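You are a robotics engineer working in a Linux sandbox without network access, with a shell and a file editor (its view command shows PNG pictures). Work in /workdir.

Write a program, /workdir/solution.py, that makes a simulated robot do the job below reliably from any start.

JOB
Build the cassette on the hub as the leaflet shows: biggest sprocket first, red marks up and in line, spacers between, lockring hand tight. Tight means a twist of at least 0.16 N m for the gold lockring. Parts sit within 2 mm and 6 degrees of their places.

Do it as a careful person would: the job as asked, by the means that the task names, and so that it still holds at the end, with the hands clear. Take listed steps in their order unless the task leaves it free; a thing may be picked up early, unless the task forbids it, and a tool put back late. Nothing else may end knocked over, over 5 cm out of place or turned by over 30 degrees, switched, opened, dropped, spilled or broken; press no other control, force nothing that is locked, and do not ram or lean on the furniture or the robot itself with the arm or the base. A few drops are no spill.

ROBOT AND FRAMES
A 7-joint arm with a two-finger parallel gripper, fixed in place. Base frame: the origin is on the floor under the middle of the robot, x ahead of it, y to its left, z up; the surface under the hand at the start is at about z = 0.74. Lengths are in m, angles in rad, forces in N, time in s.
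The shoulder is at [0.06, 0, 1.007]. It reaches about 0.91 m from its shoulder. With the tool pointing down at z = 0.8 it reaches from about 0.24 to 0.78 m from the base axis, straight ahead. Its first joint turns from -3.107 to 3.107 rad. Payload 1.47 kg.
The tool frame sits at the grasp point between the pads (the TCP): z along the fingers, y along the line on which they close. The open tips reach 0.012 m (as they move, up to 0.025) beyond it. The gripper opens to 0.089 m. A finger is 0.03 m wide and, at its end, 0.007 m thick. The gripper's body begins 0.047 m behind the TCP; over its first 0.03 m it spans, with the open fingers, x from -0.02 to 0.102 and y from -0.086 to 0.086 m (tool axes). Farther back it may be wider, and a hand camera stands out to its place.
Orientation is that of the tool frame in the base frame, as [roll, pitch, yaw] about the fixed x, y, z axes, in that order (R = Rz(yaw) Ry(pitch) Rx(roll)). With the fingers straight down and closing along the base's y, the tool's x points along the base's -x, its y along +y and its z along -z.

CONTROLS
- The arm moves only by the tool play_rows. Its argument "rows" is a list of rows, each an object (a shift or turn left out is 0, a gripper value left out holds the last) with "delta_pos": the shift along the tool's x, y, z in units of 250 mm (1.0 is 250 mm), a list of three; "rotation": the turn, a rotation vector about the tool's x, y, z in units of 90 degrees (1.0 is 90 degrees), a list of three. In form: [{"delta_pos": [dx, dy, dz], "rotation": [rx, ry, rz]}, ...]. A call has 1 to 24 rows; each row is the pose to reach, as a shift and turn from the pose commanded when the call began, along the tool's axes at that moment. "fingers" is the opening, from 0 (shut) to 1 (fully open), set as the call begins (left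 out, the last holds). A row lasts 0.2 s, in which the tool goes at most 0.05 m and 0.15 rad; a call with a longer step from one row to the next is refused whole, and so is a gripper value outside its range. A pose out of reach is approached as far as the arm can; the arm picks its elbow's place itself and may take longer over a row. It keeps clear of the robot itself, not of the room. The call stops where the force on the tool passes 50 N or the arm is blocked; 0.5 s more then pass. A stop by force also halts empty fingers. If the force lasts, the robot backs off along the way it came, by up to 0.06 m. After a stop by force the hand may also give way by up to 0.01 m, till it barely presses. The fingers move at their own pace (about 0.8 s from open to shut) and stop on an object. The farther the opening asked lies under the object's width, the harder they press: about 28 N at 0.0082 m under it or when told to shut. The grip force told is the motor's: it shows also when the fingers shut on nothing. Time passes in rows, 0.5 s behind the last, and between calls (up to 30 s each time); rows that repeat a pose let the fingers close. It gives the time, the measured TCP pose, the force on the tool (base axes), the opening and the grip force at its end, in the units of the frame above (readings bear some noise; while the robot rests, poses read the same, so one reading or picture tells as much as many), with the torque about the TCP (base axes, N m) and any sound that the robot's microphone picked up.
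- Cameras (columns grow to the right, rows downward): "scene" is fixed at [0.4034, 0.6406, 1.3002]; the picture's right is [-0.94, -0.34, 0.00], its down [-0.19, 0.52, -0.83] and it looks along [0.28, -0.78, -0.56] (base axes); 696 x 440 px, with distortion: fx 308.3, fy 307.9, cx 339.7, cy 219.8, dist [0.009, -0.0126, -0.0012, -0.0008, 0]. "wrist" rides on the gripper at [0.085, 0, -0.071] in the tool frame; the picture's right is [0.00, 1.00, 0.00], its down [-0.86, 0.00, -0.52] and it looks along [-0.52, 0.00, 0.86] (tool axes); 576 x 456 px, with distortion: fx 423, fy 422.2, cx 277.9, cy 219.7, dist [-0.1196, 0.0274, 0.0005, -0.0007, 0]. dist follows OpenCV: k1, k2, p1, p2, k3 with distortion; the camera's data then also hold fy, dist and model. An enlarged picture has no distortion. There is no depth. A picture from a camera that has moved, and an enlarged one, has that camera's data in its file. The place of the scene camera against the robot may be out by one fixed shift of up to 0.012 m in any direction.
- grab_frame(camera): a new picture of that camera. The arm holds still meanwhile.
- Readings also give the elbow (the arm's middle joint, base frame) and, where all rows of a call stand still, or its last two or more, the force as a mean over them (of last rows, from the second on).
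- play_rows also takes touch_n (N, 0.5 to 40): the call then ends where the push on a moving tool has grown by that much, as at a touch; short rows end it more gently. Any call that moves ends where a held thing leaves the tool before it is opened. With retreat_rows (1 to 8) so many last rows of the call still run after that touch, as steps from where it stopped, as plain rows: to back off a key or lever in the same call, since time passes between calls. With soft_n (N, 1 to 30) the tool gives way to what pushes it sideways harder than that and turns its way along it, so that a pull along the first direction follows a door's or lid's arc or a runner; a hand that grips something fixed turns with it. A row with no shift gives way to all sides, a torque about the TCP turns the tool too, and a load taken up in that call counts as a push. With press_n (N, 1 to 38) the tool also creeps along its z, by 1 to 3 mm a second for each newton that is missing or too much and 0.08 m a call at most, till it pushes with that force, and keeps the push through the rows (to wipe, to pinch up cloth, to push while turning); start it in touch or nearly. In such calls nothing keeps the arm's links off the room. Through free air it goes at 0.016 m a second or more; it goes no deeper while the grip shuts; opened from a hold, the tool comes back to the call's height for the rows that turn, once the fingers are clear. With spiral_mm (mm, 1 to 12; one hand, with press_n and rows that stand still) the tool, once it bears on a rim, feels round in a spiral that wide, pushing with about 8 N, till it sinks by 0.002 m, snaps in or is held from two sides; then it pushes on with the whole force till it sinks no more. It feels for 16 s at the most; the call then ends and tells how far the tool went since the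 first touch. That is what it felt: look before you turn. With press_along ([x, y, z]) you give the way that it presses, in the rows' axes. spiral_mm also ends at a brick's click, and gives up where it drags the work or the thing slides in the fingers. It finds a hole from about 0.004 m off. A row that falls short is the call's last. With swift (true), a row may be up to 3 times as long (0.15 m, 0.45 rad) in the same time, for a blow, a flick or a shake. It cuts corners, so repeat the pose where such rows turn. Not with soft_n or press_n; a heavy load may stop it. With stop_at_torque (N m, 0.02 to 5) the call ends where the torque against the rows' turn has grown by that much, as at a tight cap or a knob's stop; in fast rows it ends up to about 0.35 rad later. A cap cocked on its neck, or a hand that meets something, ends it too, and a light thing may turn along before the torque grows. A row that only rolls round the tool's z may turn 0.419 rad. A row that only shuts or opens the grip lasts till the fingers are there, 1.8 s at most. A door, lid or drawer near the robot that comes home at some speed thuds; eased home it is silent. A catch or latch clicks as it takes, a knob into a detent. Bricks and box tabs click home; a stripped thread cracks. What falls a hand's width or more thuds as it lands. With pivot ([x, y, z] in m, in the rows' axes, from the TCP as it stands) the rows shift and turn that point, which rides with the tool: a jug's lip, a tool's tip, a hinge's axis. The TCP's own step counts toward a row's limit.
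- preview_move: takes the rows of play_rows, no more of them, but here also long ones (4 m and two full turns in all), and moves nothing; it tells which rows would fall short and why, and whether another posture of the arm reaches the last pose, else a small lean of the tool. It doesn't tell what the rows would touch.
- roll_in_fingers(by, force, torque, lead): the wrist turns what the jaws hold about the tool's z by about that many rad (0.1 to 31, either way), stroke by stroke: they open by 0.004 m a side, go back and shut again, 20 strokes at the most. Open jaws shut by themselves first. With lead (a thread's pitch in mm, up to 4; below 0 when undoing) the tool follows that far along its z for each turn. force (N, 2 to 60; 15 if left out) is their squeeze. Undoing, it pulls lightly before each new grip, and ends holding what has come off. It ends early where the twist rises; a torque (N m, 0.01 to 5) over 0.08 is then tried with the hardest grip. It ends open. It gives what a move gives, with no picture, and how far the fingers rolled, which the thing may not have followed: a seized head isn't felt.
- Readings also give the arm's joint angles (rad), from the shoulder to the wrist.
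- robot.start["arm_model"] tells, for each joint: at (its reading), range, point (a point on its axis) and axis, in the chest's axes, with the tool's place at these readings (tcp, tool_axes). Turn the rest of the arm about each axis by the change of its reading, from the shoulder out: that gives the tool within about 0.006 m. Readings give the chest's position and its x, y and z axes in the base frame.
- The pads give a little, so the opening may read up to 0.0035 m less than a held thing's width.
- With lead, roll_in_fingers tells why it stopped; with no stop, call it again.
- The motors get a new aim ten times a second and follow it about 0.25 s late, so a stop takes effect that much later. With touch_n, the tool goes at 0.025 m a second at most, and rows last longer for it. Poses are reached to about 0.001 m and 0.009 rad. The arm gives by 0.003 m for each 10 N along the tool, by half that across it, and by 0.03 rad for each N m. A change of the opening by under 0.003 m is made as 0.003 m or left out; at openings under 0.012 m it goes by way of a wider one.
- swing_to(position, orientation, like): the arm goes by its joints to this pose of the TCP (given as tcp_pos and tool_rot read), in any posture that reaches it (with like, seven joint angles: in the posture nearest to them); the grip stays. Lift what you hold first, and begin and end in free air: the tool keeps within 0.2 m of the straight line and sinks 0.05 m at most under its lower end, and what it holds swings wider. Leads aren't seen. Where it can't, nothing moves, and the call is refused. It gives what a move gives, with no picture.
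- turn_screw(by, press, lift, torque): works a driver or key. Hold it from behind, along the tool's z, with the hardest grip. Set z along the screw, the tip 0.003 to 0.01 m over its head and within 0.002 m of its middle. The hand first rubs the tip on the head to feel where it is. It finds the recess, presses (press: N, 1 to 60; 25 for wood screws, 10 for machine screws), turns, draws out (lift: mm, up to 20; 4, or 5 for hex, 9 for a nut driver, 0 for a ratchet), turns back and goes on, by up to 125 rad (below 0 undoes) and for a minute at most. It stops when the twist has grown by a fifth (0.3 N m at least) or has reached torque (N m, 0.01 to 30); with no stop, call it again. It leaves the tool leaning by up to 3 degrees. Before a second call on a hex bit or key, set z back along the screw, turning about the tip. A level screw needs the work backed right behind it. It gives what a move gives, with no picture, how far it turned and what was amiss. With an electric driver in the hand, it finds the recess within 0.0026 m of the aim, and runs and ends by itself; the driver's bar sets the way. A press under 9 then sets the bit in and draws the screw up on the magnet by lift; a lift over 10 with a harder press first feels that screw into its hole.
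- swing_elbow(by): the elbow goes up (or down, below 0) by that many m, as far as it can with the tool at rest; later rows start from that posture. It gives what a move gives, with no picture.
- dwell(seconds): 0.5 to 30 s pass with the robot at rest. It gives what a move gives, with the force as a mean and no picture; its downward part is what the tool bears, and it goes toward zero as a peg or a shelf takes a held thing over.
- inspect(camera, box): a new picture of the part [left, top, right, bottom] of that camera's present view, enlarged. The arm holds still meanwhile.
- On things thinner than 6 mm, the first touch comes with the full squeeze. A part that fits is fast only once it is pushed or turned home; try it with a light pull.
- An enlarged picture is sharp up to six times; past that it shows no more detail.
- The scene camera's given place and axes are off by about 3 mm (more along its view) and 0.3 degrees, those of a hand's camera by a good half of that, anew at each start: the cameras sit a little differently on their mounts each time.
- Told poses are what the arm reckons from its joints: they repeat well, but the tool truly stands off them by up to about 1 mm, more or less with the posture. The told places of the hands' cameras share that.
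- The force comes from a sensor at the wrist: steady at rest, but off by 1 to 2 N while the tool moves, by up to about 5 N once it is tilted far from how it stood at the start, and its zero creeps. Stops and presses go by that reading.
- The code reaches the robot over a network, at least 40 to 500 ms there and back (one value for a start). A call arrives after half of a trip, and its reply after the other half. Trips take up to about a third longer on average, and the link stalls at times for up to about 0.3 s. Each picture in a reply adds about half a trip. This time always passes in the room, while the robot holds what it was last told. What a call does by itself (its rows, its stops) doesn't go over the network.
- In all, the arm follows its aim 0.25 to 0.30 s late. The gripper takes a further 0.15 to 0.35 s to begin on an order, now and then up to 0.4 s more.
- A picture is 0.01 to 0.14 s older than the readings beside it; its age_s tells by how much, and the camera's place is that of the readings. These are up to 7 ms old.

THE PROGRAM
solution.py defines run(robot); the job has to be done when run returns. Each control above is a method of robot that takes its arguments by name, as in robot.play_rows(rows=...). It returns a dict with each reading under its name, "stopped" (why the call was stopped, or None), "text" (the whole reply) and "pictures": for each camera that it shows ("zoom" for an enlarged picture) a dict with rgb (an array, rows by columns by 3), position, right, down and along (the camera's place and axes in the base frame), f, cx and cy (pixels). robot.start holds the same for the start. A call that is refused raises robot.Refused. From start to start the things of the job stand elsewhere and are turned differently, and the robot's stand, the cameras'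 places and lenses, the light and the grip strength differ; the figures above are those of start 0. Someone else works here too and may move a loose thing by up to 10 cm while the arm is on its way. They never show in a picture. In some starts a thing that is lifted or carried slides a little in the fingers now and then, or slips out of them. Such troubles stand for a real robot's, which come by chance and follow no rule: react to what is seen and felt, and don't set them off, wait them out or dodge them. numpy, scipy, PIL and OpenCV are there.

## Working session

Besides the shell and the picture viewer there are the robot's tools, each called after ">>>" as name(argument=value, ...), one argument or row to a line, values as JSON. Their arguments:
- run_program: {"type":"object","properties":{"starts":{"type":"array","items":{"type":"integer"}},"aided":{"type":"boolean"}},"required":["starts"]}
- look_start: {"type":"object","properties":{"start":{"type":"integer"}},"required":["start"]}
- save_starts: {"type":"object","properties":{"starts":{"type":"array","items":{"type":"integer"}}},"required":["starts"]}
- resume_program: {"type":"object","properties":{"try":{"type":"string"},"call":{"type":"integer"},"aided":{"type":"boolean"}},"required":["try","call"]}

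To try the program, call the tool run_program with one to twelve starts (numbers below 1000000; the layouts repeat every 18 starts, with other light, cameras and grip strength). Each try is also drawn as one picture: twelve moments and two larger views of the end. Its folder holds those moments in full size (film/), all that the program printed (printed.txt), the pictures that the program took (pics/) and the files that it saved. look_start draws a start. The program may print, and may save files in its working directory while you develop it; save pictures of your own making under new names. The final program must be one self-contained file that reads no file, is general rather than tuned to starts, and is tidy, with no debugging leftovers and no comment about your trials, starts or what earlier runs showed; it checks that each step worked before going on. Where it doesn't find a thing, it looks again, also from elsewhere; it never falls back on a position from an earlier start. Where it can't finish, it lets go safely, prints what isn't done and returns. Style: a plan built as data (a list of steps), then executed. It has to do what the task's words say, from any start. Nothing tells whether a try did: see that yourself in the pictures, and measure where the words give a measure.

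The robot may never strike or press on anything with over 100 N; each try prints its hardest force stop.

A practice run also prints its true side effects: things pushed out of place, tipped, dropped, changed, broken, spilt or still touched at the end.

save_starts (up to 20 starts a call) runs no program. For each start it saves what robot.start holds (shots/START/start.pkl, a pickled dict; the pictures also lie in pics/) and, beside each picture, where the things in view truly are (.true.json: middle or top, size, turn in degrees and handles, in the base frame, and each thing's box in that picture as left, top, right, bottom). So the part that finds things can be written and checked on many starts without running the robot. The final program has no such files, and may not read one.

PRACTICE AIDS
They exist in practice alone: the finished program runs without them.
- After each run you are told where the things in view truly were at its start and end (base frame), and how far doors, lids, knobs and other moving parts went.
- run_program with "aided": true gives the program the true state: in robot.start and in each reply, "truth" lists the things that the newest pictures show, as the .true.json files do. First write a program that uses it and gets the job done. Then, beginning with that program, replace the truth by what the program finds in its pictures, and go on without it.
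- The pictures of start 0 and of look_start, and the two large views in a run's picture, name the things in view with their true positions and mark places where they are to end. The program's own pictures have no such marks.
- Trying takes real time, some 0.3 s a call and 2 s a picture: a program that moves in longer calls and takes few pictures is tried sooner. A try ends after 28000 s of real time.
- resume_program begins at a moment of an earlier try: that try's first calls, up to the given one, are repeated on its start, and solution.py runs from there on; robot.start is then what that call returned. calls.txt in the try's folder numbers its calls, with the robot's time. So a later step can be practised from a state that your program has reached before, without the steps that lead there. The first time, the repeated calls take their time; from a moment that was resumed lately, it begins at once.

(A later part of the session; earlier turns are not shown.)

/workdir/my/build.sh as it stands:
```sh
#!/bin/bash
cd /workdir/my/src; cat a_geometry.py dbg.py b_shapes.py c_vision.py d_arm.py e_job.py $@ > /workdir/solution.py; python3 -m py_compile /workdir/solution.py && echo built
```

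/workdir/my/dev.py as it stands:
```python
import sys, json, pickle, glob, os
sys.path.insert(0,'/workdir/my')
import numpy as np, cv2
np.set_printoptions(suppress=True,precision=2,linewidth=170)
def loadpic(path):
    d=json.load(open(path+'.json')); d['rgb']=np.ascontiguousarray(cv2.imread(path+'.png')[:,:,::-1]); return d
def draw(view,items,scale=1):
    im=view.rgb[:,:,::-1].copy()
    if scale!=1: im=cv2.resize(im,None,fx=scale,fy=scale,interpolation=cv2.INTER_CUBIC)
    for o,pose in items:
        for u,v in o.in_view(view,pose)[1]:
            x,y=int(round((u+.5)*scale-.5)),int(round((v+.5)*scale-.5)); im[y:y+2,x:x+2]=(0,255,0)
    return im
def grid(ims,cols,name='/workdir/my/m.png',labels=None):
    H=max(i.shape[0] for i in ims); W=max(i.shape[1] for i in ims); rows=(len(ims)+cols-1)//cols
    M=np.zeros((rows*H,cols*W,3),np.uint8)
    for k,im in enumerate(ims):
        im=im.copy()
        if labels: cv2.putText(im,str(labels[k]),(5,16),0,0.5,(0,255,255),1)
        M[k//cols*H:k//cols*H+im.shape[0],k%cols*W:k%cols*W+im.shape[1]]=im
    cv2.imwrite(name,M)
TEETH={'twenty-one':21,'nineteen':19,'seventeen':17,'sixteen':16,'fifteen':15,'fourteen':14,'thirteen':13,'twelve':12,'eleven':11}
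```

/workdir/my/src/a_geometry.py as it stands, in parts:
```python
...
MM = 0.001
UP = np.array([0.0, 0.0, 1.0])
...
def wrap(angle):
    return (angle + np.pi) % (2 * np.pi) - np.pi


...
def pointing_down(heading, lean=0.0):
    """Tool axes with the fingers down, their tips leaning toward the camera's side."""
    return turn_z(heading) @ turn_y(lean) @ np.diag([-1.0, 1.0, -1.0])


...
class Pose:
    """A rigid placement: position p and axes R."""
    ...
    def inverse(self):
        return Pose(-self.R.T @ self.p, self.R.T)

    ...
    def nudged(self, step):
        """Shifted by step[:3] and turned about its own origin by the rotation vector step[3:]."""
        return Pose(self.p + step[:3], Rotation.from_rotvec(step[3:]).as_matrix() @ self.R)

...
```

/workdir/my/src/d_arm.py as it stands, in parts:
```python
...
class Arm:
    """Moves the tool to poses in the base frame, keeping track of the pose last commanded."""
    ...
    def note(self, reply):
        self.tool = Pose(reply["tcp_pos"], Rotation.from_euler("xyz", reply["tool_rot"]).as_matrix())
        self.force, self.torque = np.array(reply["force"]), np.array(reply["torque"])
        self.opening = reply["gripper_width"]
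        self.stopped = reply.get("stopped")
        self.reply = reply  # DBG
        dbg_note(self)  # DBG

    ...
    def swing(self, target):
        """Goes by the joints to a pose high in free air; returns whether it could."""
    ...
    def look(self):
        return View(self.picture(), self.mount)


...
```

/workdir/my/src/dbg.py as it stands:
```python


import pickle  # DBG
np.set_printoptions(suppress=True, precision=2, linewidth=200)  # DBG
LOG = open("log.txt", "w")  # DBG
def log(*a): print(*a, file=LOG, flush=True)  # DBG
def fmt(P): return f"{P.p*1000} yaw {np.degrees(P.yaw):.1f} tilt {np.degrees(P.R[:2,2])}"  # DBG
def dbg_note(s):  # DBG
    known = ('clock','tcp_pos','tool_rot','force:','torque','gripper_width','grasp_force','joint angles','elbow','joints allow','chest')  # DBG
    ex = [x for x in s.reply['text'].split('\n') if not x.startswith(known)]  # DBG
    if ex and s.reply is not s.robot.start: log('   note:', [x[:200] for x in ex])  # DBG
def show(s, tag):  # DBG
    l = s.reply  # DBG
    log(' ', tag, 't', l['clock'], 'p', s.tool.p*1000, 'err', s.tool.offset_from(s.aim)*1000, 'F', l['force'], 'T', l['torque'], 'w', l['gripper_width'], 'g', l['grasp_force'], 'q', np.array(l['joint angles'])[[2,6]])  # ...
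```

```bash
cd /workdir; for s in 3 1; do echo; grep -E "=====|grip: |insert|seated|off axis|STUCK" runs/016_start$s/log.txt | awk '/=====/{printf "\n%s ",$NF=="sprocket"?$(NF-1):$(NF-1)$NF; g=0} /grip: /{if(g++==1) printf "c%s w%s/%s l%s gap%s | ",$3,$5,$6,$8,$10} /off axis/{gsub(/ +/," ");printf "%s ",$0} /insert/{match($0,/F \[[^]]*\]/); printf "| ins %s/%s %s",$2,$4,substr($0,RSTART,RLENGTH)} /seated/{printf " | seated %.1f/%.1f %.2f %.2f",$2,$4,$6,$8} /STUCK/{printf " STUCK"}'; done
```

```text
thebench 
thehub 
21-tooth c2.4 w45/1 l16 gap40.8 |  off axis [0.33 0.38 4.78] | ins -5.2/-33.4 F [-0.6, -0.3, 0.1]| ins -6.4/-33.4 F [0.1, 0.2, -0.8]| ins -33.8/-33.4 F [0.0, -0.1, -0.5] | seated -34.1/-33.4 0.51 0.48
spacer1 c4.3 w-35/-3 l22 gap9.0 |  off axis [-0.6 0.12 4.91] | ins -27.1/-31.0 F [-0.2, -0.3, 0.4]| ins -27.2/-31.0 F [0.2, -0.2, 0.8]| ins -27.2/-31.0 F [0.3, 0.0, 1.0]| ins -27.1/-31.0 F [-0.1, 0.3, 0.9] | seated -17.8/-31.0 0.61 0.60
19-tooth c2.3 w28/2 l16 gap34.8 |  off axis [-0.01 -0.25 4.82] | ins -5.8/-29.2 F [0.2, 0.1, -0.8]| ins -23.4/-29.2 F [0.2, 0.1, 0.1]| ins -23.5/-29.2 F [-0.6, 0.1, 0.7]| ins -23.5/-29.2 F [-0.1, 0.3, 0.9] | seated -30.0/-29.2 0.53 0.50
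spacer2 c4.3 w-31/-3 l22 gap8.9 |  off axis [-0.19 -0.36 5.18] | ins -23.1/-26.9 F [0.0, 0.2, 0.8]| ins -23.1/-26.9 F [-0.3, -0.1, 0.7]| ins -23.1/-26.9 F [-0.1, 0.0, 0.7]| ins -23.1/-26.9 F [0.0, -0.1, 0.8] | seated -20.1/-26.9 0.63 0.63
17-tooth c2.3 w-20/2 l16 gap25.3 |  off axis [ 0.44 -0.01 4.97] | ins -5.1/-25.1 F [0.4, 0.4, 0.6]| ins -5.1/-25.1 F [0.0, 0.2, -0.2]| ins -5.1/-25.1 F [0.2, 0.2, 0.3]| ins -5.1/-25.1 F [0.0, 0.2, 0.2] | seated -9.1/-25.1 0.47 0.45
spacer3 c3.6 w51/-3 l16 gap8.8 |  off axis [0.13 0.54 4.8 ] | ins -17.2/-22.7 F [0.0, -0.2, 0.6]| ins -17.3/-22.7 F [-0.4, 0.0, 0.8]| ins -17.3/-22.7 F [-0.3, -0.4, 0.7]| ins -17.3/-22.7 F [-0.2, -0.1, 0.8] | seated -21.2/-22.7 0.88 0.85
16-tooth c2.4 w58/2 l16 gap25.7 |  off axis [0.41 0.01 3.93] | ins -4.6/-20.9 F [0.0, -0.1, 0.3]| ins -4.6/-20.9 F [-0.1, -0.2, 0.0]| ins -4.6/-20.9 F [-0.3, 0.0, 0.1]| ins -4.6/-20.9 F [-0.2, -0.3, 0.6] | seated -9.4/-20.9 0.54 0.52
spacer4 c3.4 w-34/-3 l16 gap10.1 |  off axis [1.08 0.68 4.94] | ins 0.9/-18.6 F [-0.1, -0.3, 0.7]| ins 0.7/-18.6 F [0.2, -0.3, 0.6]| ins 0.7/-18.6 F [0.1, -0.4, 0.5]| ins 0.6/-18.6 F [0.0, 0.0, 0.5] STUCK | seated -22.6/-18.6 0.75 0.73
15-tooth c2.3 w12/2 l16 gap29.1 |  off axis [-0.4 -0.09 5.02] | ins -0.8/-16.8 F [0.1, -0.4, -0.2]| ins -5.3/-16.8 F [0.1, -0.3, 0.7]| ins -5.3/-16.8 F [0.1, -0.3, 0.9]| ins -9.2/-16.8 F [0.7, 0.6, 0.1] | seated -18.5/-16.8 0.58 0.56
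spacer5 c3.5 w47/-3 l16 gap9.3 |  off axis [-0.12 -0.61 5.25] | ins -10.3/-14.4 F [-0.5, -0.4, 0.5]| ins -10.3/-14.4 F [-0.2, -0.1, 0.7]| ins -10.3/-14.4 F [0.3, 0.0, 0.3]| ins -10.3/-14.4 F [0.0, -0.4, 0.2] | seated -18.4/-14.4 0.91 0.86
14-tooth c2.3 w-8/2 l16 gap30.9 |  off axis [0.41 0.04 4.15] | ins -5.4/-12.6 F [0.1, -0.4, 0.3]| ins -5.4/-12.6 F [0.0, -0.1, 0.2]| ins -5.4/-12.6 F [-0.2, -0.4, 0.5]| ins -5.9/-12.6 F [-0.2, 0.1, -0.4] | seated -13.6/-12.6 0.56 0.53
spacer6 c3.5 w-43/-3 l16 gap9.0 |  off axis [ 1.33 -0.85 5.37] | ins 0.4/-10.2 F [-0.6, 0.4, -0.2]| ins 0.5/-10.2 F [0.1, 0.1, -0.2]| ins 0.1/-10.2 F [-0.3, 0.0, 0.1]| ins -0.8/-10.2 F [0.0, 0.2, -0.5] | seated -14.2/-10.2 0.80 0.77
13-tooth c2.4 w50/2 l16 gap30.7 |  off axis [ 0.66 -0.62 4.65] | ins -5.2/-8.4 F [0.0, -0.1, 0.5]| ins -5.2/-8.4 F [-0.2, 0.1, 0.4]| ins -5.2/-8.4 F [-0.1, 0.4, 0.3]| ins -5.2/-8.4 F [0.4, 0.5, 0.5] | seated -7.9/-8.4 0.56 0.54
spacer7 c3.4 w-38/-3 l16 gap9.7 |  off axis [-0.46 0.59 5.25] | ins 2.6/-6.1 F [-0.2, -0.5, 0.4]| ins 2.6/-6.1 F [-0.3, -0.6, 0.8]| ins 2.6/-6.1 F [-0.3, -0.4, 0.6]| ins 2.6/-6.1 F [-0.1, -0.4, 0.6] STUCK | seated -3.3/-6.1 0.74 0.72
12-tooth c2.4 w51/2 l16 gap28.3 |  off axis [1. 0.56 4.78] | ins -2.9/-4.3 F [-0.3, 0.0, 0.5]| ins -3.1/-4.3 F [-0.3, 0.1, 2.6] | seated -3.0/-4.3 0.45 0.43
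spacer8 c3.5 w43/-3 l16 gap8.9 |  off axis [0.54 0.6 5.38] | ins 2.2/-1.9 F [0.2, -0.3, 0.5]| ins 2.2/-1.9 F [0.2, -0.2, 0.6]| ins 2.1/-1.9 F [-0.1, -0.3, 0.7]| ins 2.0/-1.9 F [-0.1, -0.3, 0.9] STUCK | seated 0.1/-1.9 0.82 0.79
11-tooth c2.3 w27/2 l16 gap23.7 |  off axis [0.34 0.37 4.5 ] | ins 1.6/-0.1 F [-0.3, 0.1, 3.1] | seated -0.9/-0.1 0.67 0.62
lockringtight c3.5 w18/-3 l16 gap8.3 |  off axis [ 0.73 0.2 14.69] 

thebench 
thehub 
21-tooth c0.2 w-29/-90 l0 gap40.8 |  off axis [-0.18 1.03 4.68] | ins 1.3/-33.4 F [-0.4, -0.2, 0.2]| ins 1.3/-33.4 F [-0.2, -0.2, 0.1]| ins 1.3/-33.4 F [0.0, -0.2, 0.1]| ins 1.2/-33.4 F [0.1, -0.3, 0.1] STUCK | seated -34.4/-33.4 0.31 0.26
spacer1 c1.3 w-111/-94 l0 gap8.1 |  off axis [0.08 0.16 5.4 ] | ins 1.1/-31.0 F [-0.5, -0.4, 0.1]| ins -28.9/-31.0 F [-0.3, -0.5, 0.9]| ins -28.9/-31.0 F [-0.5, -0.2, 0.8]| ins -28.9/-31.0 F [-0.5, -0.1, 1.0] | seated -29.0/-31.0 0.49 0.48
19-tooth c0.1 w-50/-90 l0 gap41.9 |  off axis [-0.64 -0.62 4.95] | ins -28.3/-29.2 F [-1.1, -0.4, 2.8] | seated -29.5/-29.2 0.37 0.29
spacer2 c1.2 w-113/-94 l0 gap8.8 |  off axis [-0.43 -0.45 5.44] | ins -25.6/-26.9 F [-0.9, -0.3, 3.5] | seated -21.6/-26.9 0.56 0.55
17-tooth c0.1 w-104/-90 l0 gap32.1 |  off axis [-0.59 -0.78 4.64] | ins -25.3/-25.1 F [-0.3, 0.0, 1.6] | seated -25.3/-25.1 0.37 0.29
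spacer3 c1.3 w-124/-94 l0 gap8.5 |  off axis [-0.34 -1.1 5.44] | ins -21.3/-22.7 F [-0.9, -0.5, 3.8] | seated -21.2/-22.7 0.61 0.57
16-tooth c0.2 w-23/-90 l0 gap34.4 |  off axis [-0.03 0.34 4.57] | ins -4.8/-20.9 F [-0.3, -0.3, 0.5]| ins -5.0/-20.9 F [-0.5, -0.2, 0.2]| ins -5.6/-20.9 F [-0.3, -0.2, -0.2]| ins -6.1/-20.9 F [-0.5, -0.5, -0.3] | seated -7.4/-20.9 0.40 0.40
spacer4 c1.3 w-116/-94 l0 gap8.3 |  off axis [0.07 0.44 4.69] | ins 1.6/-18.6 F [-0.8, -0.4, 0.6]| ins 1.6/-18.6 F [-0.7, -0.2, 0.7]| ins 1.5/-18.6 F [-0.6, -0.1, 0.3]| ins 1.5/-18.6 F [-0.3, -0.2, 0.3] STUCK | seated -4.8/-18.6 0.82 0.77
15-tooth c0.1 w-71/-90 l0 gap27.2 |  off axis [ 0.04 -0.2 4.97] | ins -15.9/-16.8 F [-0.6, 0.0, 0.9]| ins -16.0/-16.8 F [-1.5, -0.7, 3.6] | seated -17.5/-16.8 0.43 0.35
spacer5 c1.3 w-130/-94 l0 gap9.0 |  off axis [-0.23 0.19 5.31] | ins 1.2/-14.4 F [-0.6, 0.0, 0.4]| ins -12.6/-14.4 F [-0.7, -0.3, 0.8]| ins -12.6/-14.4 F [-0.8, -0.2, 0.8]| ins -12.6/-14.4 F [-0.7, -0.2, 0.6] | seated -16.1/-14.4 0.70 0.69
14-tooth c0.0 w-93/-90 l0 gap29.2 |  off axis [-0.6 -0.27 4.52] | ins -5.5/-12.6 F [-0.6, -0.8, 0.3]| ins -8.4/-12.6 F [-0.3, -0.5, 0.4]| ins -8.4/-12.6 F [-0.4, -0.6, 0.3]| ins -8.4/-12.6 F [-0.2, -0.8, 0.2] | seated -7.3/-12.6 0.42 0.38
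spacer6 c1.3 w-129/-94 l0 gap8.8 |  off axis [-0.25 -0.02 5.2 ] | ins -8.3/-10.2 F [-0.1, -1.6, 0.6]| ins -8.4/-10.2 F [-0.5, -1.4, 0.8]| ins -8.4/-10.2 F [-0.3, -1.4, 0.7]| ins -8.4/-10.2 F [-0.5, -1.0, 0.8] | seated -13.5/-10.2 0.73 0.72
13-tooth c0.2 w-34/-90 l0 gap31.2 |  off axis [-0.35 0.59 4.52] | ins -5.5/-8.4 F [-0.7, -0.9, 0.0]| ins -6.7/-8.4 F [-0.6, -0.8, 0.4]| ins -6.7/-8.4 F [-0.6, -0.7, 0.6]| ins -6.8/-8.4 F [-0.5, -0.6, 0.6] | seated -6.9/-8.4 0.45 0.40
spacer7 c1.3 w-121/-94 l0 gap8.8 |  off axis [-0.42 0.36 5.12] | ins 0.8/-6.1 F [-0.6, -0.3, 0.6]| ins 0.7/-6.1 F [-0.5, -0.5, 0.4]| ins 0.4/-6.1 F [-1.0, -0.5, 0.4]| ins 0.4/-6.1 F [-0.3, -0.5, 0.6] STUCK | seated -5.6/-6.1 0.83 0.78
12-tooth c0.2 w-34/-90 l0 gap35.9 |  off axis [-0.36 -0.23 4.77] | ins -4.0/-4.3 F [-0.9, -0.4, 0.7]| ins -4.0/-4.3 F [-1.1, -0.6, 2.5] | seated -5.0/-4.3 0.45 0.40
spacer8 c1.3 w-135/-94 l0 gap8.9 |  off axis [-0.33 0.23 4.59] | ins 0.9/-1.9 F [-0.8, -0.9, 0.3]| ins 0.4/-1.9 F [-1.0, -0.7, 0.8]| ins 0.4/-1.9 F [-0.8, -0.6, 1.0]| ins 0.4/-1.9 F [-0.9, -0.6, 1.1] | seated -1.4/-1.9 0.82 0.80
11-tooth c0.1 w-60/-90 l0 gap32.9 |  off axis [ 0.02 -0.13 4.25] | ins 0.3/-0.1 F [-1.5, -1.2, 3.6] | seated -0.6/-0.1 0.45 0.42
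lockringtight c7.2 w-68/-94 l0 gap6.1 |  off axis [-0.29 0.1 14.54] 
```

```bash
cd /workdir; python3 - <<'E'
import glob,cv2,numpy as np,sys
sys.path.insert(0,'my')
from dev import *
for s in (3,1):
    fs=sorted(glob.glob(f'runs/016_start{s}/pics/*wrist.png')); 
    fs=fs[-(17*5+4):]
    ims=[cv2.imread(f) for f in fs[4::5]][:8]
    ims=[cv2.resize(i[0:250,150:430],None,fx=1.35,fy=1.35,interpolation=cv2.INTER_CUBIC) for i in ims]
    if s==3: A=ims
    else: grid(A+ims,4)
E
```

```text
(no output)
```

View /workdir/my/m.png

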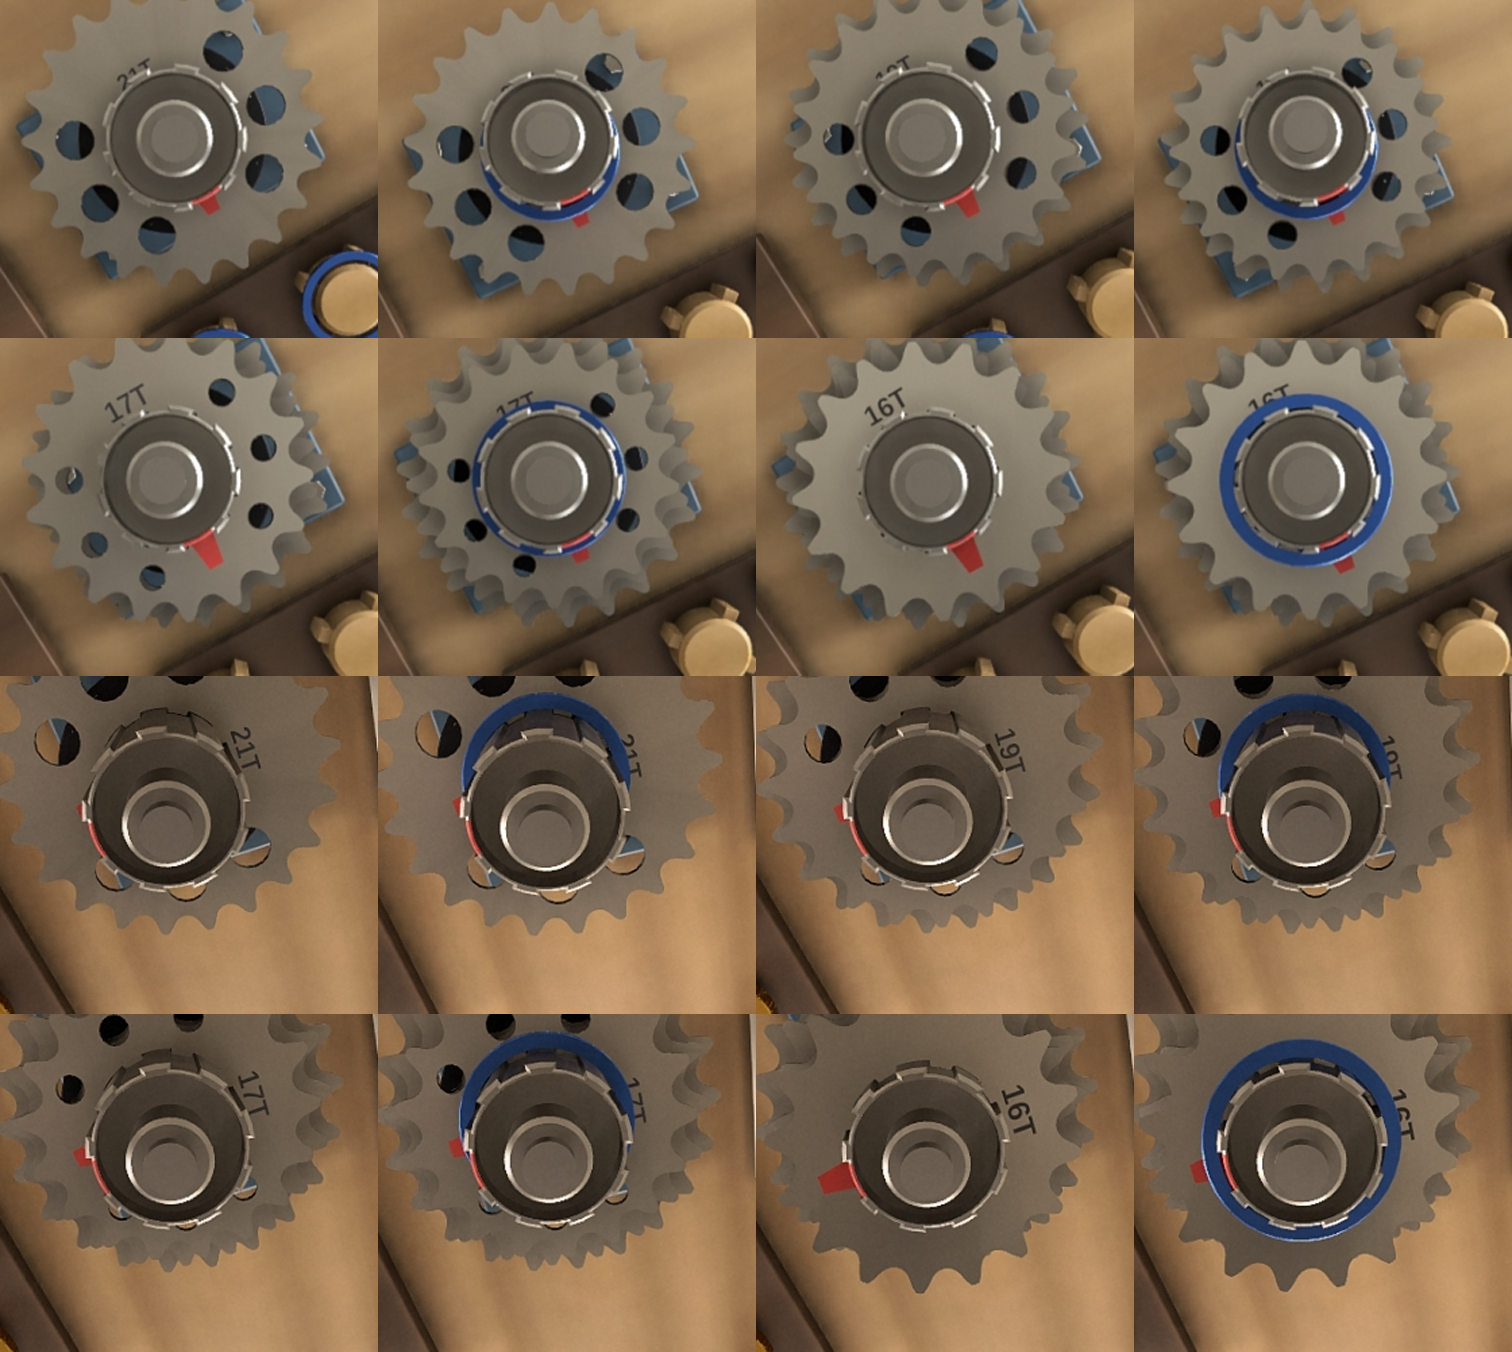

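```bash
cd /workdir/my/src; cat > x1.py <<'E'


def run(robot):
    arm = Arm(robot)
    arm.swing(Pose([0.45, -0.1, 1.0], pointing_down(-np.pi/2)))
    T0 = arm.look().tool; C = [arm.aim]
    log('swing', (C[0].inverse() @ T0).p * 1000)
    def go(tag, rows, **kw):
        rows = rows + rows[-1:] * 3
        arm.note(robot.play_rows(rows=[dict(delta_pos=[x / 250 for x in r[:3]], rotation=[x / 90 for x in r[3:]]) for r in rows], **kw))
        C[0] = C[0] @ Pose(np.array(rows[-1][:3]) * MM, Rotation.from_rotvec(np.radians(rows[-1][3:])).as_matrix())
        d = C[0].inverse() @ arm.tool; m = T0.inverse() @ arm.tool
        log(tag, 'meas-cmd (tool)', d.p * 1000, np.degrees(Rotation.from_matrix(d.R).as_rotvec()), 'abs', m.p * 1000)
    for i in range(4): go('x+0.3', [[0.3, 0, 0, 0, 0, 0]])
    go('x-1.2', [[-1.2, 0, 0, 0, 0, 0]])
    go('x+7', [[7, 0, 0, 0, 0, 0]])
    go('rot8', [[0, 0, 0, 0, 0, 8]])
    go('x+3', [[3, 0, 0, 0, 0, 0]])
    go('rot-8', [[0, 0, 0, 0, 0, -8]])
    go('x-3', [[-3, 0, 0, 0, 0, 0]])
    go('rot8+x10', [[10, 0, 0, 0, 0, 8]])
    go('rot-8-x10', [[-10, 0, 0, 0, 0, -8]])
    go('rot24+x30', [[10, 0, 0, 0, 0, 8], [20, 0, 0, 0, 0, 16], [30, 0, 0, 0, 0, 24]])
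    go('rot-24+x30', [[-10, 0, 0, 0, 0, -8], [-20, 0, 0, 0, 0, -16], [-30, 0, 0, 0, 0, -24]])
    go('tilt', [[0, 0, 0, 0, 2, 0]])
    go('z10', [[0, 0, 10, 0, 0, 0]])
    go('tilt-', [[0, 0, 0, 0, -2, 0]])
    go('z-10', [[0, 0, -10, 0, 0, 0]])
    go('touch', [[0.3, 0.3, 5.3, 0, 0, 0]], touch_n=10)
    go('soft', [[0.3, 0.3, 5.3, 0, 0, 0]], soft_n=3)
    go('pivot', [[0, 0, 0, 0, 0.5, 0]], pivot=[0, 0, 0.02])
E
../build.sh x1.py
```

```text
built
```

>>> run_program(
  starts=[0],
)

```text
start 0: the program ran to its end; ended at 42 s after 23 calls; force stops 0; side effects: none; picture: runs/017_start0/film.png
truly, at the start (base frame, m): twenty-one tooth sprocket middle [0.326, 0.022, 0.777], turned -108.0 degrees; blue spacer middle [0.298, -0.326, 0.771], turned -85.0 degrees; nineteen tooth sprocket middle [0.32, -0.092, 0.777], turned -105.0 degrees; blue spacer middle [0.304, -0.389, 0.771], turned -85.0 degrees; seventeen tooth sprocket middle [0.316, -0.194, 0.777], turned -69.0 degrees; blue spacer middle [0.31, -0.453, 0.771], turned -85.0 degrees; sixteen tooth sprocket middle [0.438, 0.022, 0.777], turned -120.0 degrees; blue spacer middle [0.362, -0.32, 0.771], turned -85.0 degrees; fifteen tooth sprocket middle [0.426, -0.078, 0.777], turned -84.0 degrees; blue spacer middle [0.368, -0.383, 0.771], turned -85.0 degrees; fourteen tooth sprocket middle [0.418, -0.18, 0.777], turned -75.0 degrees; blue spacer middle [0.374, -0.447, 0.771], turned -85.0 degrees; thirteen tooth sprocket middle [0.532, 0.012, 0.777], turned -113.0 degrees; blue spacer middle [0.426, -0.314, 0.771], turned -85.0 degrees; twelve tooth sprocket middle [0.522, -0.084, 0.777], turned -122.0 degrees; blue spacer middle [0.432, -0.377, 0.771], turned -85.0 degrees
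truly, at the end (base frame, m): twenty-one tooth sprocket middle [0.326, 0.022, 0.777], turned -108.0 degrees; blue spacer middle [0.298, -0.326, 0.771], turned -85.0 degrees; nineteen tooth sprocket middle [0.32, -0.092, 0.777], turned -105.0 degrees; blue spacer middle [0.304, -0.389, 0.771], turned -85.0 degrees; seventeen tooth sprocket middle [0.316, -0.194, 0.777], turned -69.0 degrees; blue spacer middle [0.31, -0.453, 0.771], turned -85.0 degrees; sixteen tooth sprocket middle [0.438, 0.022, 0.777], turned -120.0 degrees; blue spacer middle [0.362, -0.32, 0.771], turned -85.0 degrees; fifteen tooth sprocket middle [0.426, -0.078, 0.777], turned -84.0 degrees; blue spacer middle [0.368, -0.383, 0.771], turned -85.0 degrees; fourteen tooth sprocket middle [0.418, -0.18, 0.777], turned -75.0 degrees; blue spacer middle [0.374, -0.447, 0.771], turned -85.0 degrees; thirteen tooth sprocket middle [0.532, 0.012, 0.777], turned -113.0 degrees; blue spacer middle [0.426, -0.314, 0.771], turned -85.0 degrees; twelve tooth sprocket middle [0.522, -0.084, 0.777], turned -122.0 degrees; blue spacer middle [0.432, -0.377, 0.771], turned -85.0 degrees
```

```bash
cd /workdir; grep -v "mean force" $(ls -d runs/* | tail -1)/log.txt
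```

```text
swing [ 0.2  -0.08  0.3 ]
x+0.3 meas-cmd (tool) [-0.1  0.1  0.1] [-0.09  0.   -0.01] abs [ 0.    0.18 -0.2 ]
x+0.3 meas-cmd (tool) [-0.4  0.1  0.1] [-0.09  0.   -0.01] abs [ 0.    0.18 -0.2 ]
x+0.3 meas-cmd (tool) [ 0.3 -0.4 -0.2] [-0.09  0.   -0.01] abs [ 1.   -0.32 -0.5 ]
x+0.3 meas-cmd (tool) [ 0.  -0.4 -0.2] [-0.09  0.   -0.01] abs [ 1.   -0.32 -0.5 ]
x-1.2 meas-cmd (tool) [ 0.  -0.1  0. ] [-0.09  0.   -0.01] abs [-0.2  -0.02 -0.3 ]
x+7 meas-cmd (tool) [-0.2 -0.4 -0.1] [-0.09  0.   -0.01] abs [ 6.6  -0.32 -0.4 ]
rot8 meas-cmd (tool) [-0.14 -0.28 -0.2 ] [-0.09  0.   -0.1 ] abs [ 6.7  -0.22 -0.5 ]
x+3 meas-cmd (tool) [-0.6  -0.14  0.  ] [-0.09  0.   -0.1 ] abs [ 9.2   0.28 -0.3 ]
rot-8 meas-cmd (tool) [ 0.43  0.38 -0.1 ] [-0.09  0.   -0.01] abs [10.2   0.88 -0.4 ]
x-3 meas-cmd (tool) [-0.17  0.28  0.  ] [-0.09  0.   -0.01] abs [ 6.6   0.78 -0.3 ]
rot8+x10 meas-cmd (tool) [-0.3   0.53 -0.1 ] [-0.09  0.11 -0.33] abs [16.4   0.98 -0.4 ]
rot-8-x10 meas-cmd (tool) [0.23 0.27 0.2 ] [-0.09  0.   -0.01] abs [ 7.1  -0.62 -0.1 ]
rot24+x30 meas-cmd (tool) [-0.15 -0.18  0.3 ] [-0.21  0.   -0.  ] abs [36.8  -1.12 -0.  ]
rot-24+x30 meas-cmd (tool) [-0.46 -0.22  0.  ] [-0.21 -0.    0.1 ] abs [  9.   -13.32  -0.3 ]
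tilt meas-cmd (tool) [ 0.05  0.68 -0.2 ] [-0.09 -0.22  0.1 ] abs [  9.5  -12.42  -0.5 ]
z10 meas-cmd (tool) [ 0.38 -0.42  0.32] [-0.09 -0.22  0.1 ] abs [ 10.2  -13.52  10.  ]
tilt- meas-cmd (tool) [-0.11 -0.12  0.21] [-0.09  0.29  0.1 ] abs [  9.7  -13.22   9.9 ]
z-10 meas-cmd (tool) [-0.61 -0.22  0.31] [-0.09  0.29  0.1 ] abs [  9.2  -13.32  -0.  ]
touch meas-cmd (tool) [-0.31  0.28  0.21] [-0.09  0.29  0.1 ] abs [  9.8  -12.52   5.2 ]
soft meas-cmd (tool) [ 0.39 -0.22  0.11] [-0.09  0.29  0.1 ] abs [ 10.8  -12.72  10.4 ]
pivot meas-cmd (tool) [ 0.39 -0.22  0.11] [-0.09 -0.21  0.1 ] abs [ 10.8  -12.72  10.4 ]
```

```bash
cd /workdir; awk '/17-tooth/ && /=====/{f=1} f&&/spacer 3/{exit} f' runs/016_start3/log.txt | grep -v note | cut -c1-200; awk '$2>150 && $2<172' runs/016_start3/calls.txt
```

```text
===== put on the 17-tooth sprocket
  grip: cost 2.3 wrists -19 2 lean 16 gap 24.1 dist 268
  above t 149.9 p [516.8 140.5 819.5] err [ 0.13 -0.45 -0.48 -0.21 -2.31 -1.84] F [0.4, -0.1, -0.3] T [0.03, 0.05, 0.0] w 0.0816 g 0.0 q [ 0.94 -0.15]
  close 0.6860610246658325 [515.55 141.34 777.65] yaw -112.8 tilt [ 0. -0.] 0.9611830115318298 True moved [-0.71  0.69  1.15]
  grip: cost 2.3 wrists -20 2 lean 16 gap 25.3 dist 268
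  down t 152.5 p [516.1 140.8 792.6] err [ 0.14 -0.85 -0.53 -0.49 -5.07 -3.56] F [0.1, -0.2, -0.3] T [0.04, 0.02, 0.0] w 0.0816 g 0.0 q [ 0.79 -0.08]
  grip t 153.9 p [516.  140.8 792.8] err [ 0.04 -0.85 -0.33 -0.16 -2.32 -3.  ] F [0.0, -0.7, 0.8] T [0.07, 0.03, 0.01] w 0.0708 g 28.2 q [ 0.79 -0.08]
  in hand [-4.54 -0.14 14.53] was [-4.23 -0.73 14.54] [515.9  140.86 777.6 ] yaw -112.9 tilt [-0.35  0.3 ] 0.9151830077171326
  sight t 158.5 p [710.  202.9 902.5] err [ 0.04 -0.5  -0.55  0.57 -1.55  1.26] F [0.0, -0.2, -0.7] T [0.03, -0.02, 0.0] w 0.0708 g 27.6 q [0.69 0.36]
  hub [772.18 220.03 859.93] yaw -134.8 tilt [ 0. -0.] 0.7428802251815796 moved [ 0.24 -0.17 -0.1 ]
  in hand [-4.22 -0.   12.36] was [-4.54 -0.14 14.53] [709.65 202.51 889.48] yaw -135.5 tilt [-0.22  1.47] 0.5292747020721436
  over t 160.6 p [773.3 219.3 889.4] err [ 0.42 -0.5  -0.37  1.12 -0.29 -1.45] F [0.1, -0.3, -0.6] T [0.06, 0.01, 0.0] w 0.0708 g 27.7 q [0.63 0.27]
  in hand [-4.26 -0.13 12.13] was [-4.22 -0.   12.36] [772.39 219.5  876.83] yaw -134.9 tilt [-0.82  2.32] 0.855308473110199
  hover t 162.1 p [773.6 219.2 877.7] err [ 0.41  0.01  0.18 -2.1  -2.03 -0.66] F [0.1, -0.2, -0.6] T [0.04, 0.02, 0.01] w 0.0708 g 28.1 q [0.69 0.27]
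  off axis [ 0.44 -0.01  4.97]
   not arrived [-0.09 -0.19 20.96 -2.1  -2.03 -0.66] stopped in row 7: the force on the tool changed by as much as was asked; the commanded pose now lies on the row's line, as far along as the tool go
  insert -5.1 seat -25.1 t 164.2 p [773.1 219.  867.6] err [-0.09 -0.19  0.   -2.1  -2.03 -0.66] F [0.4, 0.4, 0.6] T [0.03, 0.06, 0.0] w 0.0708 g 27.5 q [0.68 0.27]
   not arrived [ 0.21 -0.19 20.96 -2.1  -2.03 -2.66] stopped in row 3: the force on the tool changed by as much as was asked; the commanded pose now lies on the row's line, as far along as the tool go
  insert -5.1 seat -25.1 t 165.3 p [773.4 219.  867.6] err [ 0.21 -0.19  0.   -2.1  -2.03 -2.66] F [0.0, 0.2, -0.2] T [0.04, 0.01, -0.01] w 0.0708 g 27.4 q [0.68 0.27]
   not arrived [ 0.21 -0.09 20.96 -2.1  -2.03 -0.66] stopped in row 3: the force on the tool changed by as much as was asked; the commanded pose now lies on the row's line, as far along as the tool go
  insert -5.1 seat -25.1 t 166.5 p [773.4 219.1 867.6] err [ 0.21 -0.09  0.   -2.1  -2.03 -0.66] F [0.2, 0.2, 0.3] T [0.04, 0.06, 0.0] w 0.0708 g 27.7 q [0.67 0.27]
   not arrived [ 0.31  0.01 20.96 -2.1  -2.03 -0.66] stopped in row 3: the force on the tool changed by as much as was asked; the commanded pose now lies on the row's line, as far along as the tool go
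  insert -5.1 seat -25.1 t 167.8 p [773.5 219.2 867.6] err [ 0.31  0.01  0.   -2.1  -2.03 -0.66] F [0.0, 0.2, 0.2] T [0.04, 0.02, -0.01] w 0.0708 g 27.8 q [0.67 0.27]
  hub [772.14 220.03 860.03] yaw -134.8 tilt [-0.    0.01] 0.7117196917533875 moved [-0.04 -0.    0.1 ]
  seated -9.07999999999998 expected -25.08 score 0.4701300299095397 others 0.4514550529217404
98 150.9 s play_rows
99 152.5 s play_rows
100 153.9 s play_rows
101 153.9 s grab_frame
102 155.4 s play_rows
103 158.5 s play_rows
104 158.5 s grab_frame
105 160.6 s play_rows
106 160.7 s grab_frame
107 162.1 s play_rows
108 164.2 s play_rows
109 165.3 s play_rows
110 166.5 s play_rows
111 167.8 s play_rows
112 169.5 s play_rows
```

```bash
cd /workdir/my/src; cat > x2.py <<'E'


def run(robot):
    arm = Arm(robot)
    z0 = arm.tool.p[2] - 4.97 * MM; p0 = arm.tool.p.copy()
    def press(n, rows, **kw):
        arm.note(robot.play_rows(rows=[dict(delta_pos=[0, 0, 0])] * rows, press_n=n, press_along=(-UP @ arm.tool.R).tolist(), **kw))
        arm.aim = arm.tool
        log('press', n, 'h %.1f' % ((arm.tool.p[2] - z0) * 1000), (arm.tool.p - p0)[:2] * 1000, arm.force, arm.torque, arm.reply['clock'], arm.stopped)
    for n in (3, 3, 3, 5, 5, 8, 8, 12, 12, 12):
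        press(n, 5)
    arm.look()
E
../build.sh x2.py
```

```text
built
```

>>> resume_program(
  try="016_start3",
  call=107,
)

```text
start 3: the program ran to its end; ended at 178 s after 11 calls; force stops 0; side effects: cs cog is still touched; cs cog is still touched; picture: runs/018_start3/film.png
truly, at the start (base frame, m): twenty-one tooth sprocket middle [0.366, 0.298, 0.777], turned -61.0 degrees; blue spacer middle [0.595, 0.083, 0.771], turned -44.0 degrees; nineteen tooth sprocket middle [0.444, 0.215, 0.777], turned -59.0 degrees; blue spacer middle [0.642, 0.039, 0.771], turned -44.0 degrees; seventeen tooth sprocket middle [0.515, 0.142, 0.777], turned -23.0 degrees; blue spacer middle [0.688, -0.006, 0.771], turned -44.0 degrees; sixteen tooth sprocket middle [0.444, 0.379, 0.777], turned -73.0 degrees; blue spacer middle [0.64, 0.129, 0.771], turned -44.0 degrees; fifteen tooth sprocket middle [0.508, 0.302, 0.777], turned -38.0 degrees; blue spacer middle [0.686, 0.085, 0.771], turned -44.0 degrees; fourteen tooth sprocket middle [0.576, 0.226, 0.777], turned -29.0 degrees; blue spacer middle [0.732, 0.041, 0.771], turned -44.0 degrees; thirteen tooth sprocket middle [0.515, 0.44, 0.777], turned -66.0 degrees; blue spacer middle [0.684, 0.175, 0.771], turned -44.0 degrees; twelve tooth sprocket middle [0.578, 0.367, 0.777], turned -76.0 degrees; blue spacer middle [0.73, 0.131, 0.771], turned -44.0 degrees
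truly, at the end (base frame, m): twenty-one tooth sprocket middle [0.772, 0.221, 0.825], turned -45.0 degrees; blue spacer middle [0.595, 0.083, 0.771], turned -44.0 degrees; nineteen tooth sprocket middle [0.772, 0.221, 0.83], turned -45.0 degrees; blue spacer middle [0.642, 0.039, 0.771], turned -44.0 degrees; seventeen tooth sprocket middle [0.772, 0.221, 0.841], turned -45.0 degrees; blue spacer middle [0.688, -0.006, 0.771], turned -44.0 degrees; sixteen tooth sprocket middle [0.444, 0.379, 0.777], turned -73.0 degrees; blue spacer middle [0.64, 0.129, 0.771], turned -44.0 degrees; fifteen tooth sprocket middle [0.508, 0.302, 0.777], turned -38.0 degrees; blue spacer middle [0.686, 0.085, 0.771], turned -44.0 degrees; fourteen tooth sprocket middle [0.576, 0.226, 0.777], turned -29.0 degrees; blue spacer middle [0.732, 0.041, 0.771], turned -44.0 degrees; thirteen tooth sprocket middle [0.515, 0.44, 0.777], turned -66.0 degrees; blue spacer middle [0.772, 0.22, 0.833], turned -69.0 degrees; twelve tooth sprocket middle [0.578, 0.367, 0.777], turned -76.0 degrees; eleven tooth sprocket middle [0.639, 0.295, 0.777], turned -60.0 degrees
```

```bash
cd /workdir; grep -v "mean force" $(ls -d runs/* | tail -1)/log.txt
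```

```text
press 3 h -3.7 [-0.8 -0.3] [ 0.   1.  -0.6] [ 0.03  0.03 -0.01] 163.7 None
press 3 h -5.2 [-0.2 -0.1] [-2.1  0.2  3.7] [0.05 0.06 0.01] 165.3 None
press 3 h -5.2 [-0.2 -0.1] [-1.5  0.4  2.5] [0.05 0.02 0.  ] 166.9 None
press 5 h -5.2 [-0.2 -0.1] [-2.6 -0.1  4.8] [0.07 0.1  0.02] 168.4 None
press 5 h -5.2 [-0.2  0. ] [-2.8 -0.2  4.5] [0.09 0.04 0.02] 170.0 None
press 8 h -5.3 [-0.1  0. ] [-5.  -0.9  8.1] [0.1  0.08 0.03] 171.6 None
press 8 h -5.3 [-0.1  0.1] [-4.7 -1.   7.9] [0.13 0.1  0.03] 173.2 None
press 12 h -16.2 [-0.3  0.3] [-1.7  2.1  2.5] [ 0.04 -0.02 -0.01] 174.8 None
press 12 h -19.2 [-0.2  0.3] [-6.3  0.4 10.5] [-0.11  0.11  0.01] 176.4 None
press 12 h -19.4 [-0.2  0.3] [-7.   0.2 11.8] [-0.17  0.11  0.01] 178.0 None
```

```bash
cd /workdir/my/src; cat > x2.py <<'E'


def run(robot):
    arm = Arm(robot)
    z0 = arm.tool.p[2] - 4.97 * MM; p0 = arm.tool.p.copy(); y0 = arm.tool.yaw
    def press(n, steps, tag=''):
        rows = []
        for dx, dy, dyaw in steps:
            d = arm.tool.inverse() @ arm.tool.nudged(np.array([dx * MM, dy * MM, 0, 0, 0, np.radians(dyaw)]))
            rows.append(dict(delta_pos=(d.p / .25).tolist(), rotation=(Rotation.from_matrix(d.R).as_rotvec() / (np.pi / 2)).tolist()))
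        arm.note(robot.play_rows(rows=rows, press_n=n, press_along=(-UP @ arm.tool.R).tolist()))
        arm.aim = arm.tool
        log('press', n, tag, 'h %.1f' % ((arm.tool.p[2] - z0) * 1000), (arm.tool.p - p0)[:2] * 1000, 'yaw %.1f' % np.degrees(wrap(arm.tool.yaw - y0)), arm.force, arm.torque, arm.reply['clock'], arm.stopped)
    press(4, [(0, 0, 0)] * 10)
    for a in (1, 1, -3, -1, 2): press(4, [(0, 0, a)] * 5, f'yaw {a}')
    for d in ((-1, 0), (2, 0), (-1, 1), (0, -2), (0, 1)): press(4, [(*d, 0)] * 5, f'xy {d}')
    arm.look()
E
../build.sh x2.py; cd /workdir; for s in 3 1; do grep -E "=====|in hand" runs/016_start$s/log.txt | awk '/=====/{printf "\n%s ",$NF=="sprocket"?$(NF-1):$(NF-1)$NF} /in hand/{match($0,/\[[^]]*\]/); a=substr($0,RSTART,RLENGTH); match($0,/tilt \[[^]]*\]/); b=substr($0,RSTART+4,RLENGTH-4); gsub(/ +/," ",a); gsub(/ +/," ",b); printf "%s%s %.2f | ",a,b,$NF}'; done
```

```text
built

thebench 
thehub 
21-tooth [-4.97 -0.14 9.28] [-0.09 -0.31] 0.88 | [-5.01 -0.16 9.27] [-0.04 -0.1 ] 0.86 | [-4.99 -0.17 9.26] [-0.03 0. ] 0.82 | 
spacer1 [-6.94 -0.56 20.33] [-0.1 0.18] 0.70 | [-6.62 -0.55 20.16] [0.32 0.12] 0.65 | [-6.74 -0.58 20.13] [-0.73 -0.04] 0.71 | 
19-tooth [-4.15 -0.15 12.5 ] [-0.06 0.05] 0.93 | [-3.88 -0.12 10.29] [-0.68 3.31] 0.83 | [-3.91 -0.14 10.27] [-0.25 0.07] 0.83 | 
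spacer2 [-6.56 -0.6 20.96] [-0.05 0.26] 0.66 | [-6.11 -0.53 20.63] [0.21 0.11] 0.66 | [-6.39 -0.54 20.79] [-0.08 -0.16] 0.70 | 
17-tooth [-4.54 -0.14 14.53] [-0.35 0.3 ] 0.92 | [-4.22 -0. 12.36] [-0.22 1.47] 0.53 | [-4.26 -0.13 12.13] [-0.82 2.32] 0.86 | 
spacer3 [-3.51 -0.02 19.42] [ 0.05 -0.32] 0.72 | [-3.4 0.01 19.27] [-0.19 0.08] 0.67 | [-3.36 -0.02 19.11] [-0.64 -0.01] 0.70 | 
16-tooth [-5.46 -0.12 15.72] [-0.11 -0.06] 0.91 | [-5.43 -0.13 15.71] [0.19 0.01] 0.85 | [-5.49 -0.11 15.71] [0.02 0.01] 0.87 | 
spacer4 [-4.95 -0.59 21.18] [0.2 0.04] 0.67 | [-4.57 -0.51 20.9 ] [0.04 0.1 ] 0.68 | [-4.58 -0.59 20.78] [-0.57 0.23] 0.73 | 
15-tooth [-4.66 -0.14 17.08] [0.1 0.03] 0.96 | [-4.61 -0.13 17.07] [-0.01 -0.21] 0.83 | [-4.76 -0.14 17.14] [-0.39 0.1 ] 0.87 | 
spacer5 [-4.81 -0.01 20. ] [ 0.13 -0.36] 0.74 | [-4.67 -0.01 19.83] [-0.16 0.02] 0.68 | [-4.76 -0.05 19.81] [-0.57 -0.11] 0.73 | 
14-tooth [-5.04 -0.11 17.06] [-0.42 0.55] 0.92 | [-5.04 -0.11 17.08] [-0.07 0.22] 0.86 | [-5. -0.11 16.99] [-0.25 0.2 ] 0.83 | 
spacer6 [-5.35 -0.57 20.8 ] [-0.07 -0.37] 0.71 | [-5. -0.56 20.55] [0.41 0.19] 0.71 | [-5.21 -0.59 20.63] [-0.33 -0.02] 0.67 | 
13-tooth [-5.66 -0.13 18.45] [0.02 0.07] 0.90 | [-5.64 -0.12 18.45] [-0.18 -0.1 ] 0.88 | [-5.63 -0.14 18.38] [-0.33 -0.09] 0.85 | 
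spacer7 [-4.54 -0.57 19.58] [-0.03 -0.4 ] 0.69 | [-4.15 -0.56 19.29] [0.28 0.23] 0.69 | [-4.32 -0.6 19.35] [-0.44 -0.04] 0.70 | 
12-tooth [-5.56 -0.12 19.11] [-0.07 -0.01] 0.91 | [-5.45 -0.11 19.05] [-0.05 -0.26] 0.86 | [-5.47 -0.11 19.01] [-0.22 0.07] 0.85 | 
spacer8 [-5.01 -0. 20.39] [-0.01 -0.37] 0.77 | [-4.83 -0.02 20.2 ] [-0.11 0.06] 0.67 | [-4.92 -0.05 20.14] [-0.62 0.02] 0.74 | 
11-tooth [-5.6 -0.04 19.36] [-0.06 -0.1 ] 0.87 | [-5.49 -0.09 19.31] [-0.1 -0.08] 0.87 | [-5.54 -0.09 19.31] [-0.28 -0.28] 0.87 | 
lockringtight [-4.69 0.2 18.12] [-0.33 -0.36] 0.74 | [-4.77 0.25 18.24] [-0.06 -0.16] 0.73 | [-4.75 0.25 18.2 ] [ 0.03 -0.09] 0.70 | 
thebench 
thehub 
21-tooth [-1.11 0.14 9.16] [ 0.08 -0.13] 0.92 | [-1.15 0.13 9.21] [-0.11 -0.27] 0.89 | [-1.18 0.14 9.23] [-0.07 -0.24] 0.92 | 
spacer1 [-0.85 -0.55 20.11] [ 0.14 -0.16] 0.82 | [-0.74 -0.53 20.02] [ 0.03 -0.4 ] 0.82 | [-0.71 -0.54 19.96] [-0.09 -0.09] 0.83 | 
19-tooth [ 0.41 0.14 11.4 ] [-0.43 -0.36] 0.95 | [ 0.38 0.15 11.43] [-0.17 -0.2 ] 0.89 | [ 0.38 0.15 11.43] [-0.14 -0.13] 0.91 | 
spacer2 [-0.28 0.02 20.7 ] [0.06 0.07] 0.82 | [-0.11 -0.01 20.54] [ 0.15 -0.31] 0.80 | [-0.05 -0.01 20.44] [ 0.14 -0.43] 0.81 | 
17-tooth [-0.84 0.13 14.93] [-0.03 0.01] 0.97 | [-0.9 0.14 15. ] [ 0.1 -0.07] 0.90 | [-0.91 0.13 15.01] [ 0.12 -0.06] 0.90 | 
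spacer3 [-0.29 -0. 20.47] [ 0.17 -0.15] 0.79 | [-0.23 -0. 20.46] [-0.09 -0.28] 0.82 | [-0.24 -0.01 20.43] [-0.14 -0.41] 0.82 | 
16-tooth [-0.82 0.1 15.33] [ 0.27 -0.16] 0.96 | [-0.92 0.11 15.43] [-0.05 -0.19] 0.90 | [-0.87 0.09 15.37] [-0.03 -0.16] 0.91 | 
spacer4 [-0.5 -0.01 19.22] [ 0.13 -0.27] 0.83 | [-0.45 -0.01 19.2 ] [-0.3 -0.08] 0.83 | [-0.41 -0.02 19.13] [-0.32 -0.16] 0.81 | 
15-tooth [ 0.18 0.11 15.9 ] [0.05 0.02] 0.97 | [ 0.17 0.12 15.9 ] [ 0.14 -0.31] 0.90 | [ 0.21 0.1 15.86] [ 0.16 -0.38] 0.92 | 
spacer5 [-0.07 -0. 20.13] [ 0.27 -0.3 ] 0.78 | [-0.03 0.01 20.13] [-0.11 -0.22] 0.82 | [-0.05 0. 20.13] [-0.12 -0.24] 0.82 | 
14-tooth [-0.22 0.1 16.78] [-0.38 -0.43] 0.97 | [-0.28 0.09 16.84] [-0.13 -0.08] 0.89 | [-0.23 0.1 16.79] [-0.06 -0.12] 0.94 | 
spacer6 [-0.29 -0.01 20.24] [ 0.18 -0.14] 0.77 | [-0.18 -0.01 20.18] [ 0.1 -0.29] 0.82 | [-0.18 -0.01 20.15] [ 0.08 -0.38] 0.82 | 
13-tooth [-0.44 0.08 17.66] [ 0.14 -0.11] 0.97 | [-0.48 0.09 17.7 ] [ 0.17 -0.08] 0.90 | [-0.43 0.07 17.64] [-0.12 -0.24] 0.91 | 
spacer7 [ 0.07 -0. 20.34] [ 0.11 -0.19] 0.78 | [ 0.16 -0.01 20.31] [ 0.1 -0.19] 0.81 | [ 0.21 -0.01 20.22] [ 0.17 -0.3 ] 0.79 | 
12-tooth [ 0.02 0.08 18.7 ] [-0.28 -0.03] 0.96 | [ 0.01 0.08 18.73] [-0.19 0.08] 0.86 | [ 0. 0.06 18.72] [-0.07 -0.42] 0.88 | 
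spacer8 [-0.25 0. 19.68] [ 0.16 -0.19] 0.82 | [-0.17 -0. 19.63] [ 0.02 -0.29] 0.83 | [-0.22 -0.01 19.65] [-0.04 -0.38] 0.83 | 
11-tooth [-0.27 0.05 18.84] [ 0.07 -0.04] 0.95 | [-0.21 0.06 18.8 ] [ 0.09 -0.23] 0.87 | [-0.26 0.05 18.84] [ 0.05 -0.21] 0.88 | 
lockringtight [-0.59 -0.42 18.9 ] [ 0.07 -0.12] 0.80 | [-0.45 -0.43 18.81] [ 0.06 -0.46] 0.76 | [-0.46 -0.42 18.79] [-0.19 -0.04] 0.76 | 
```

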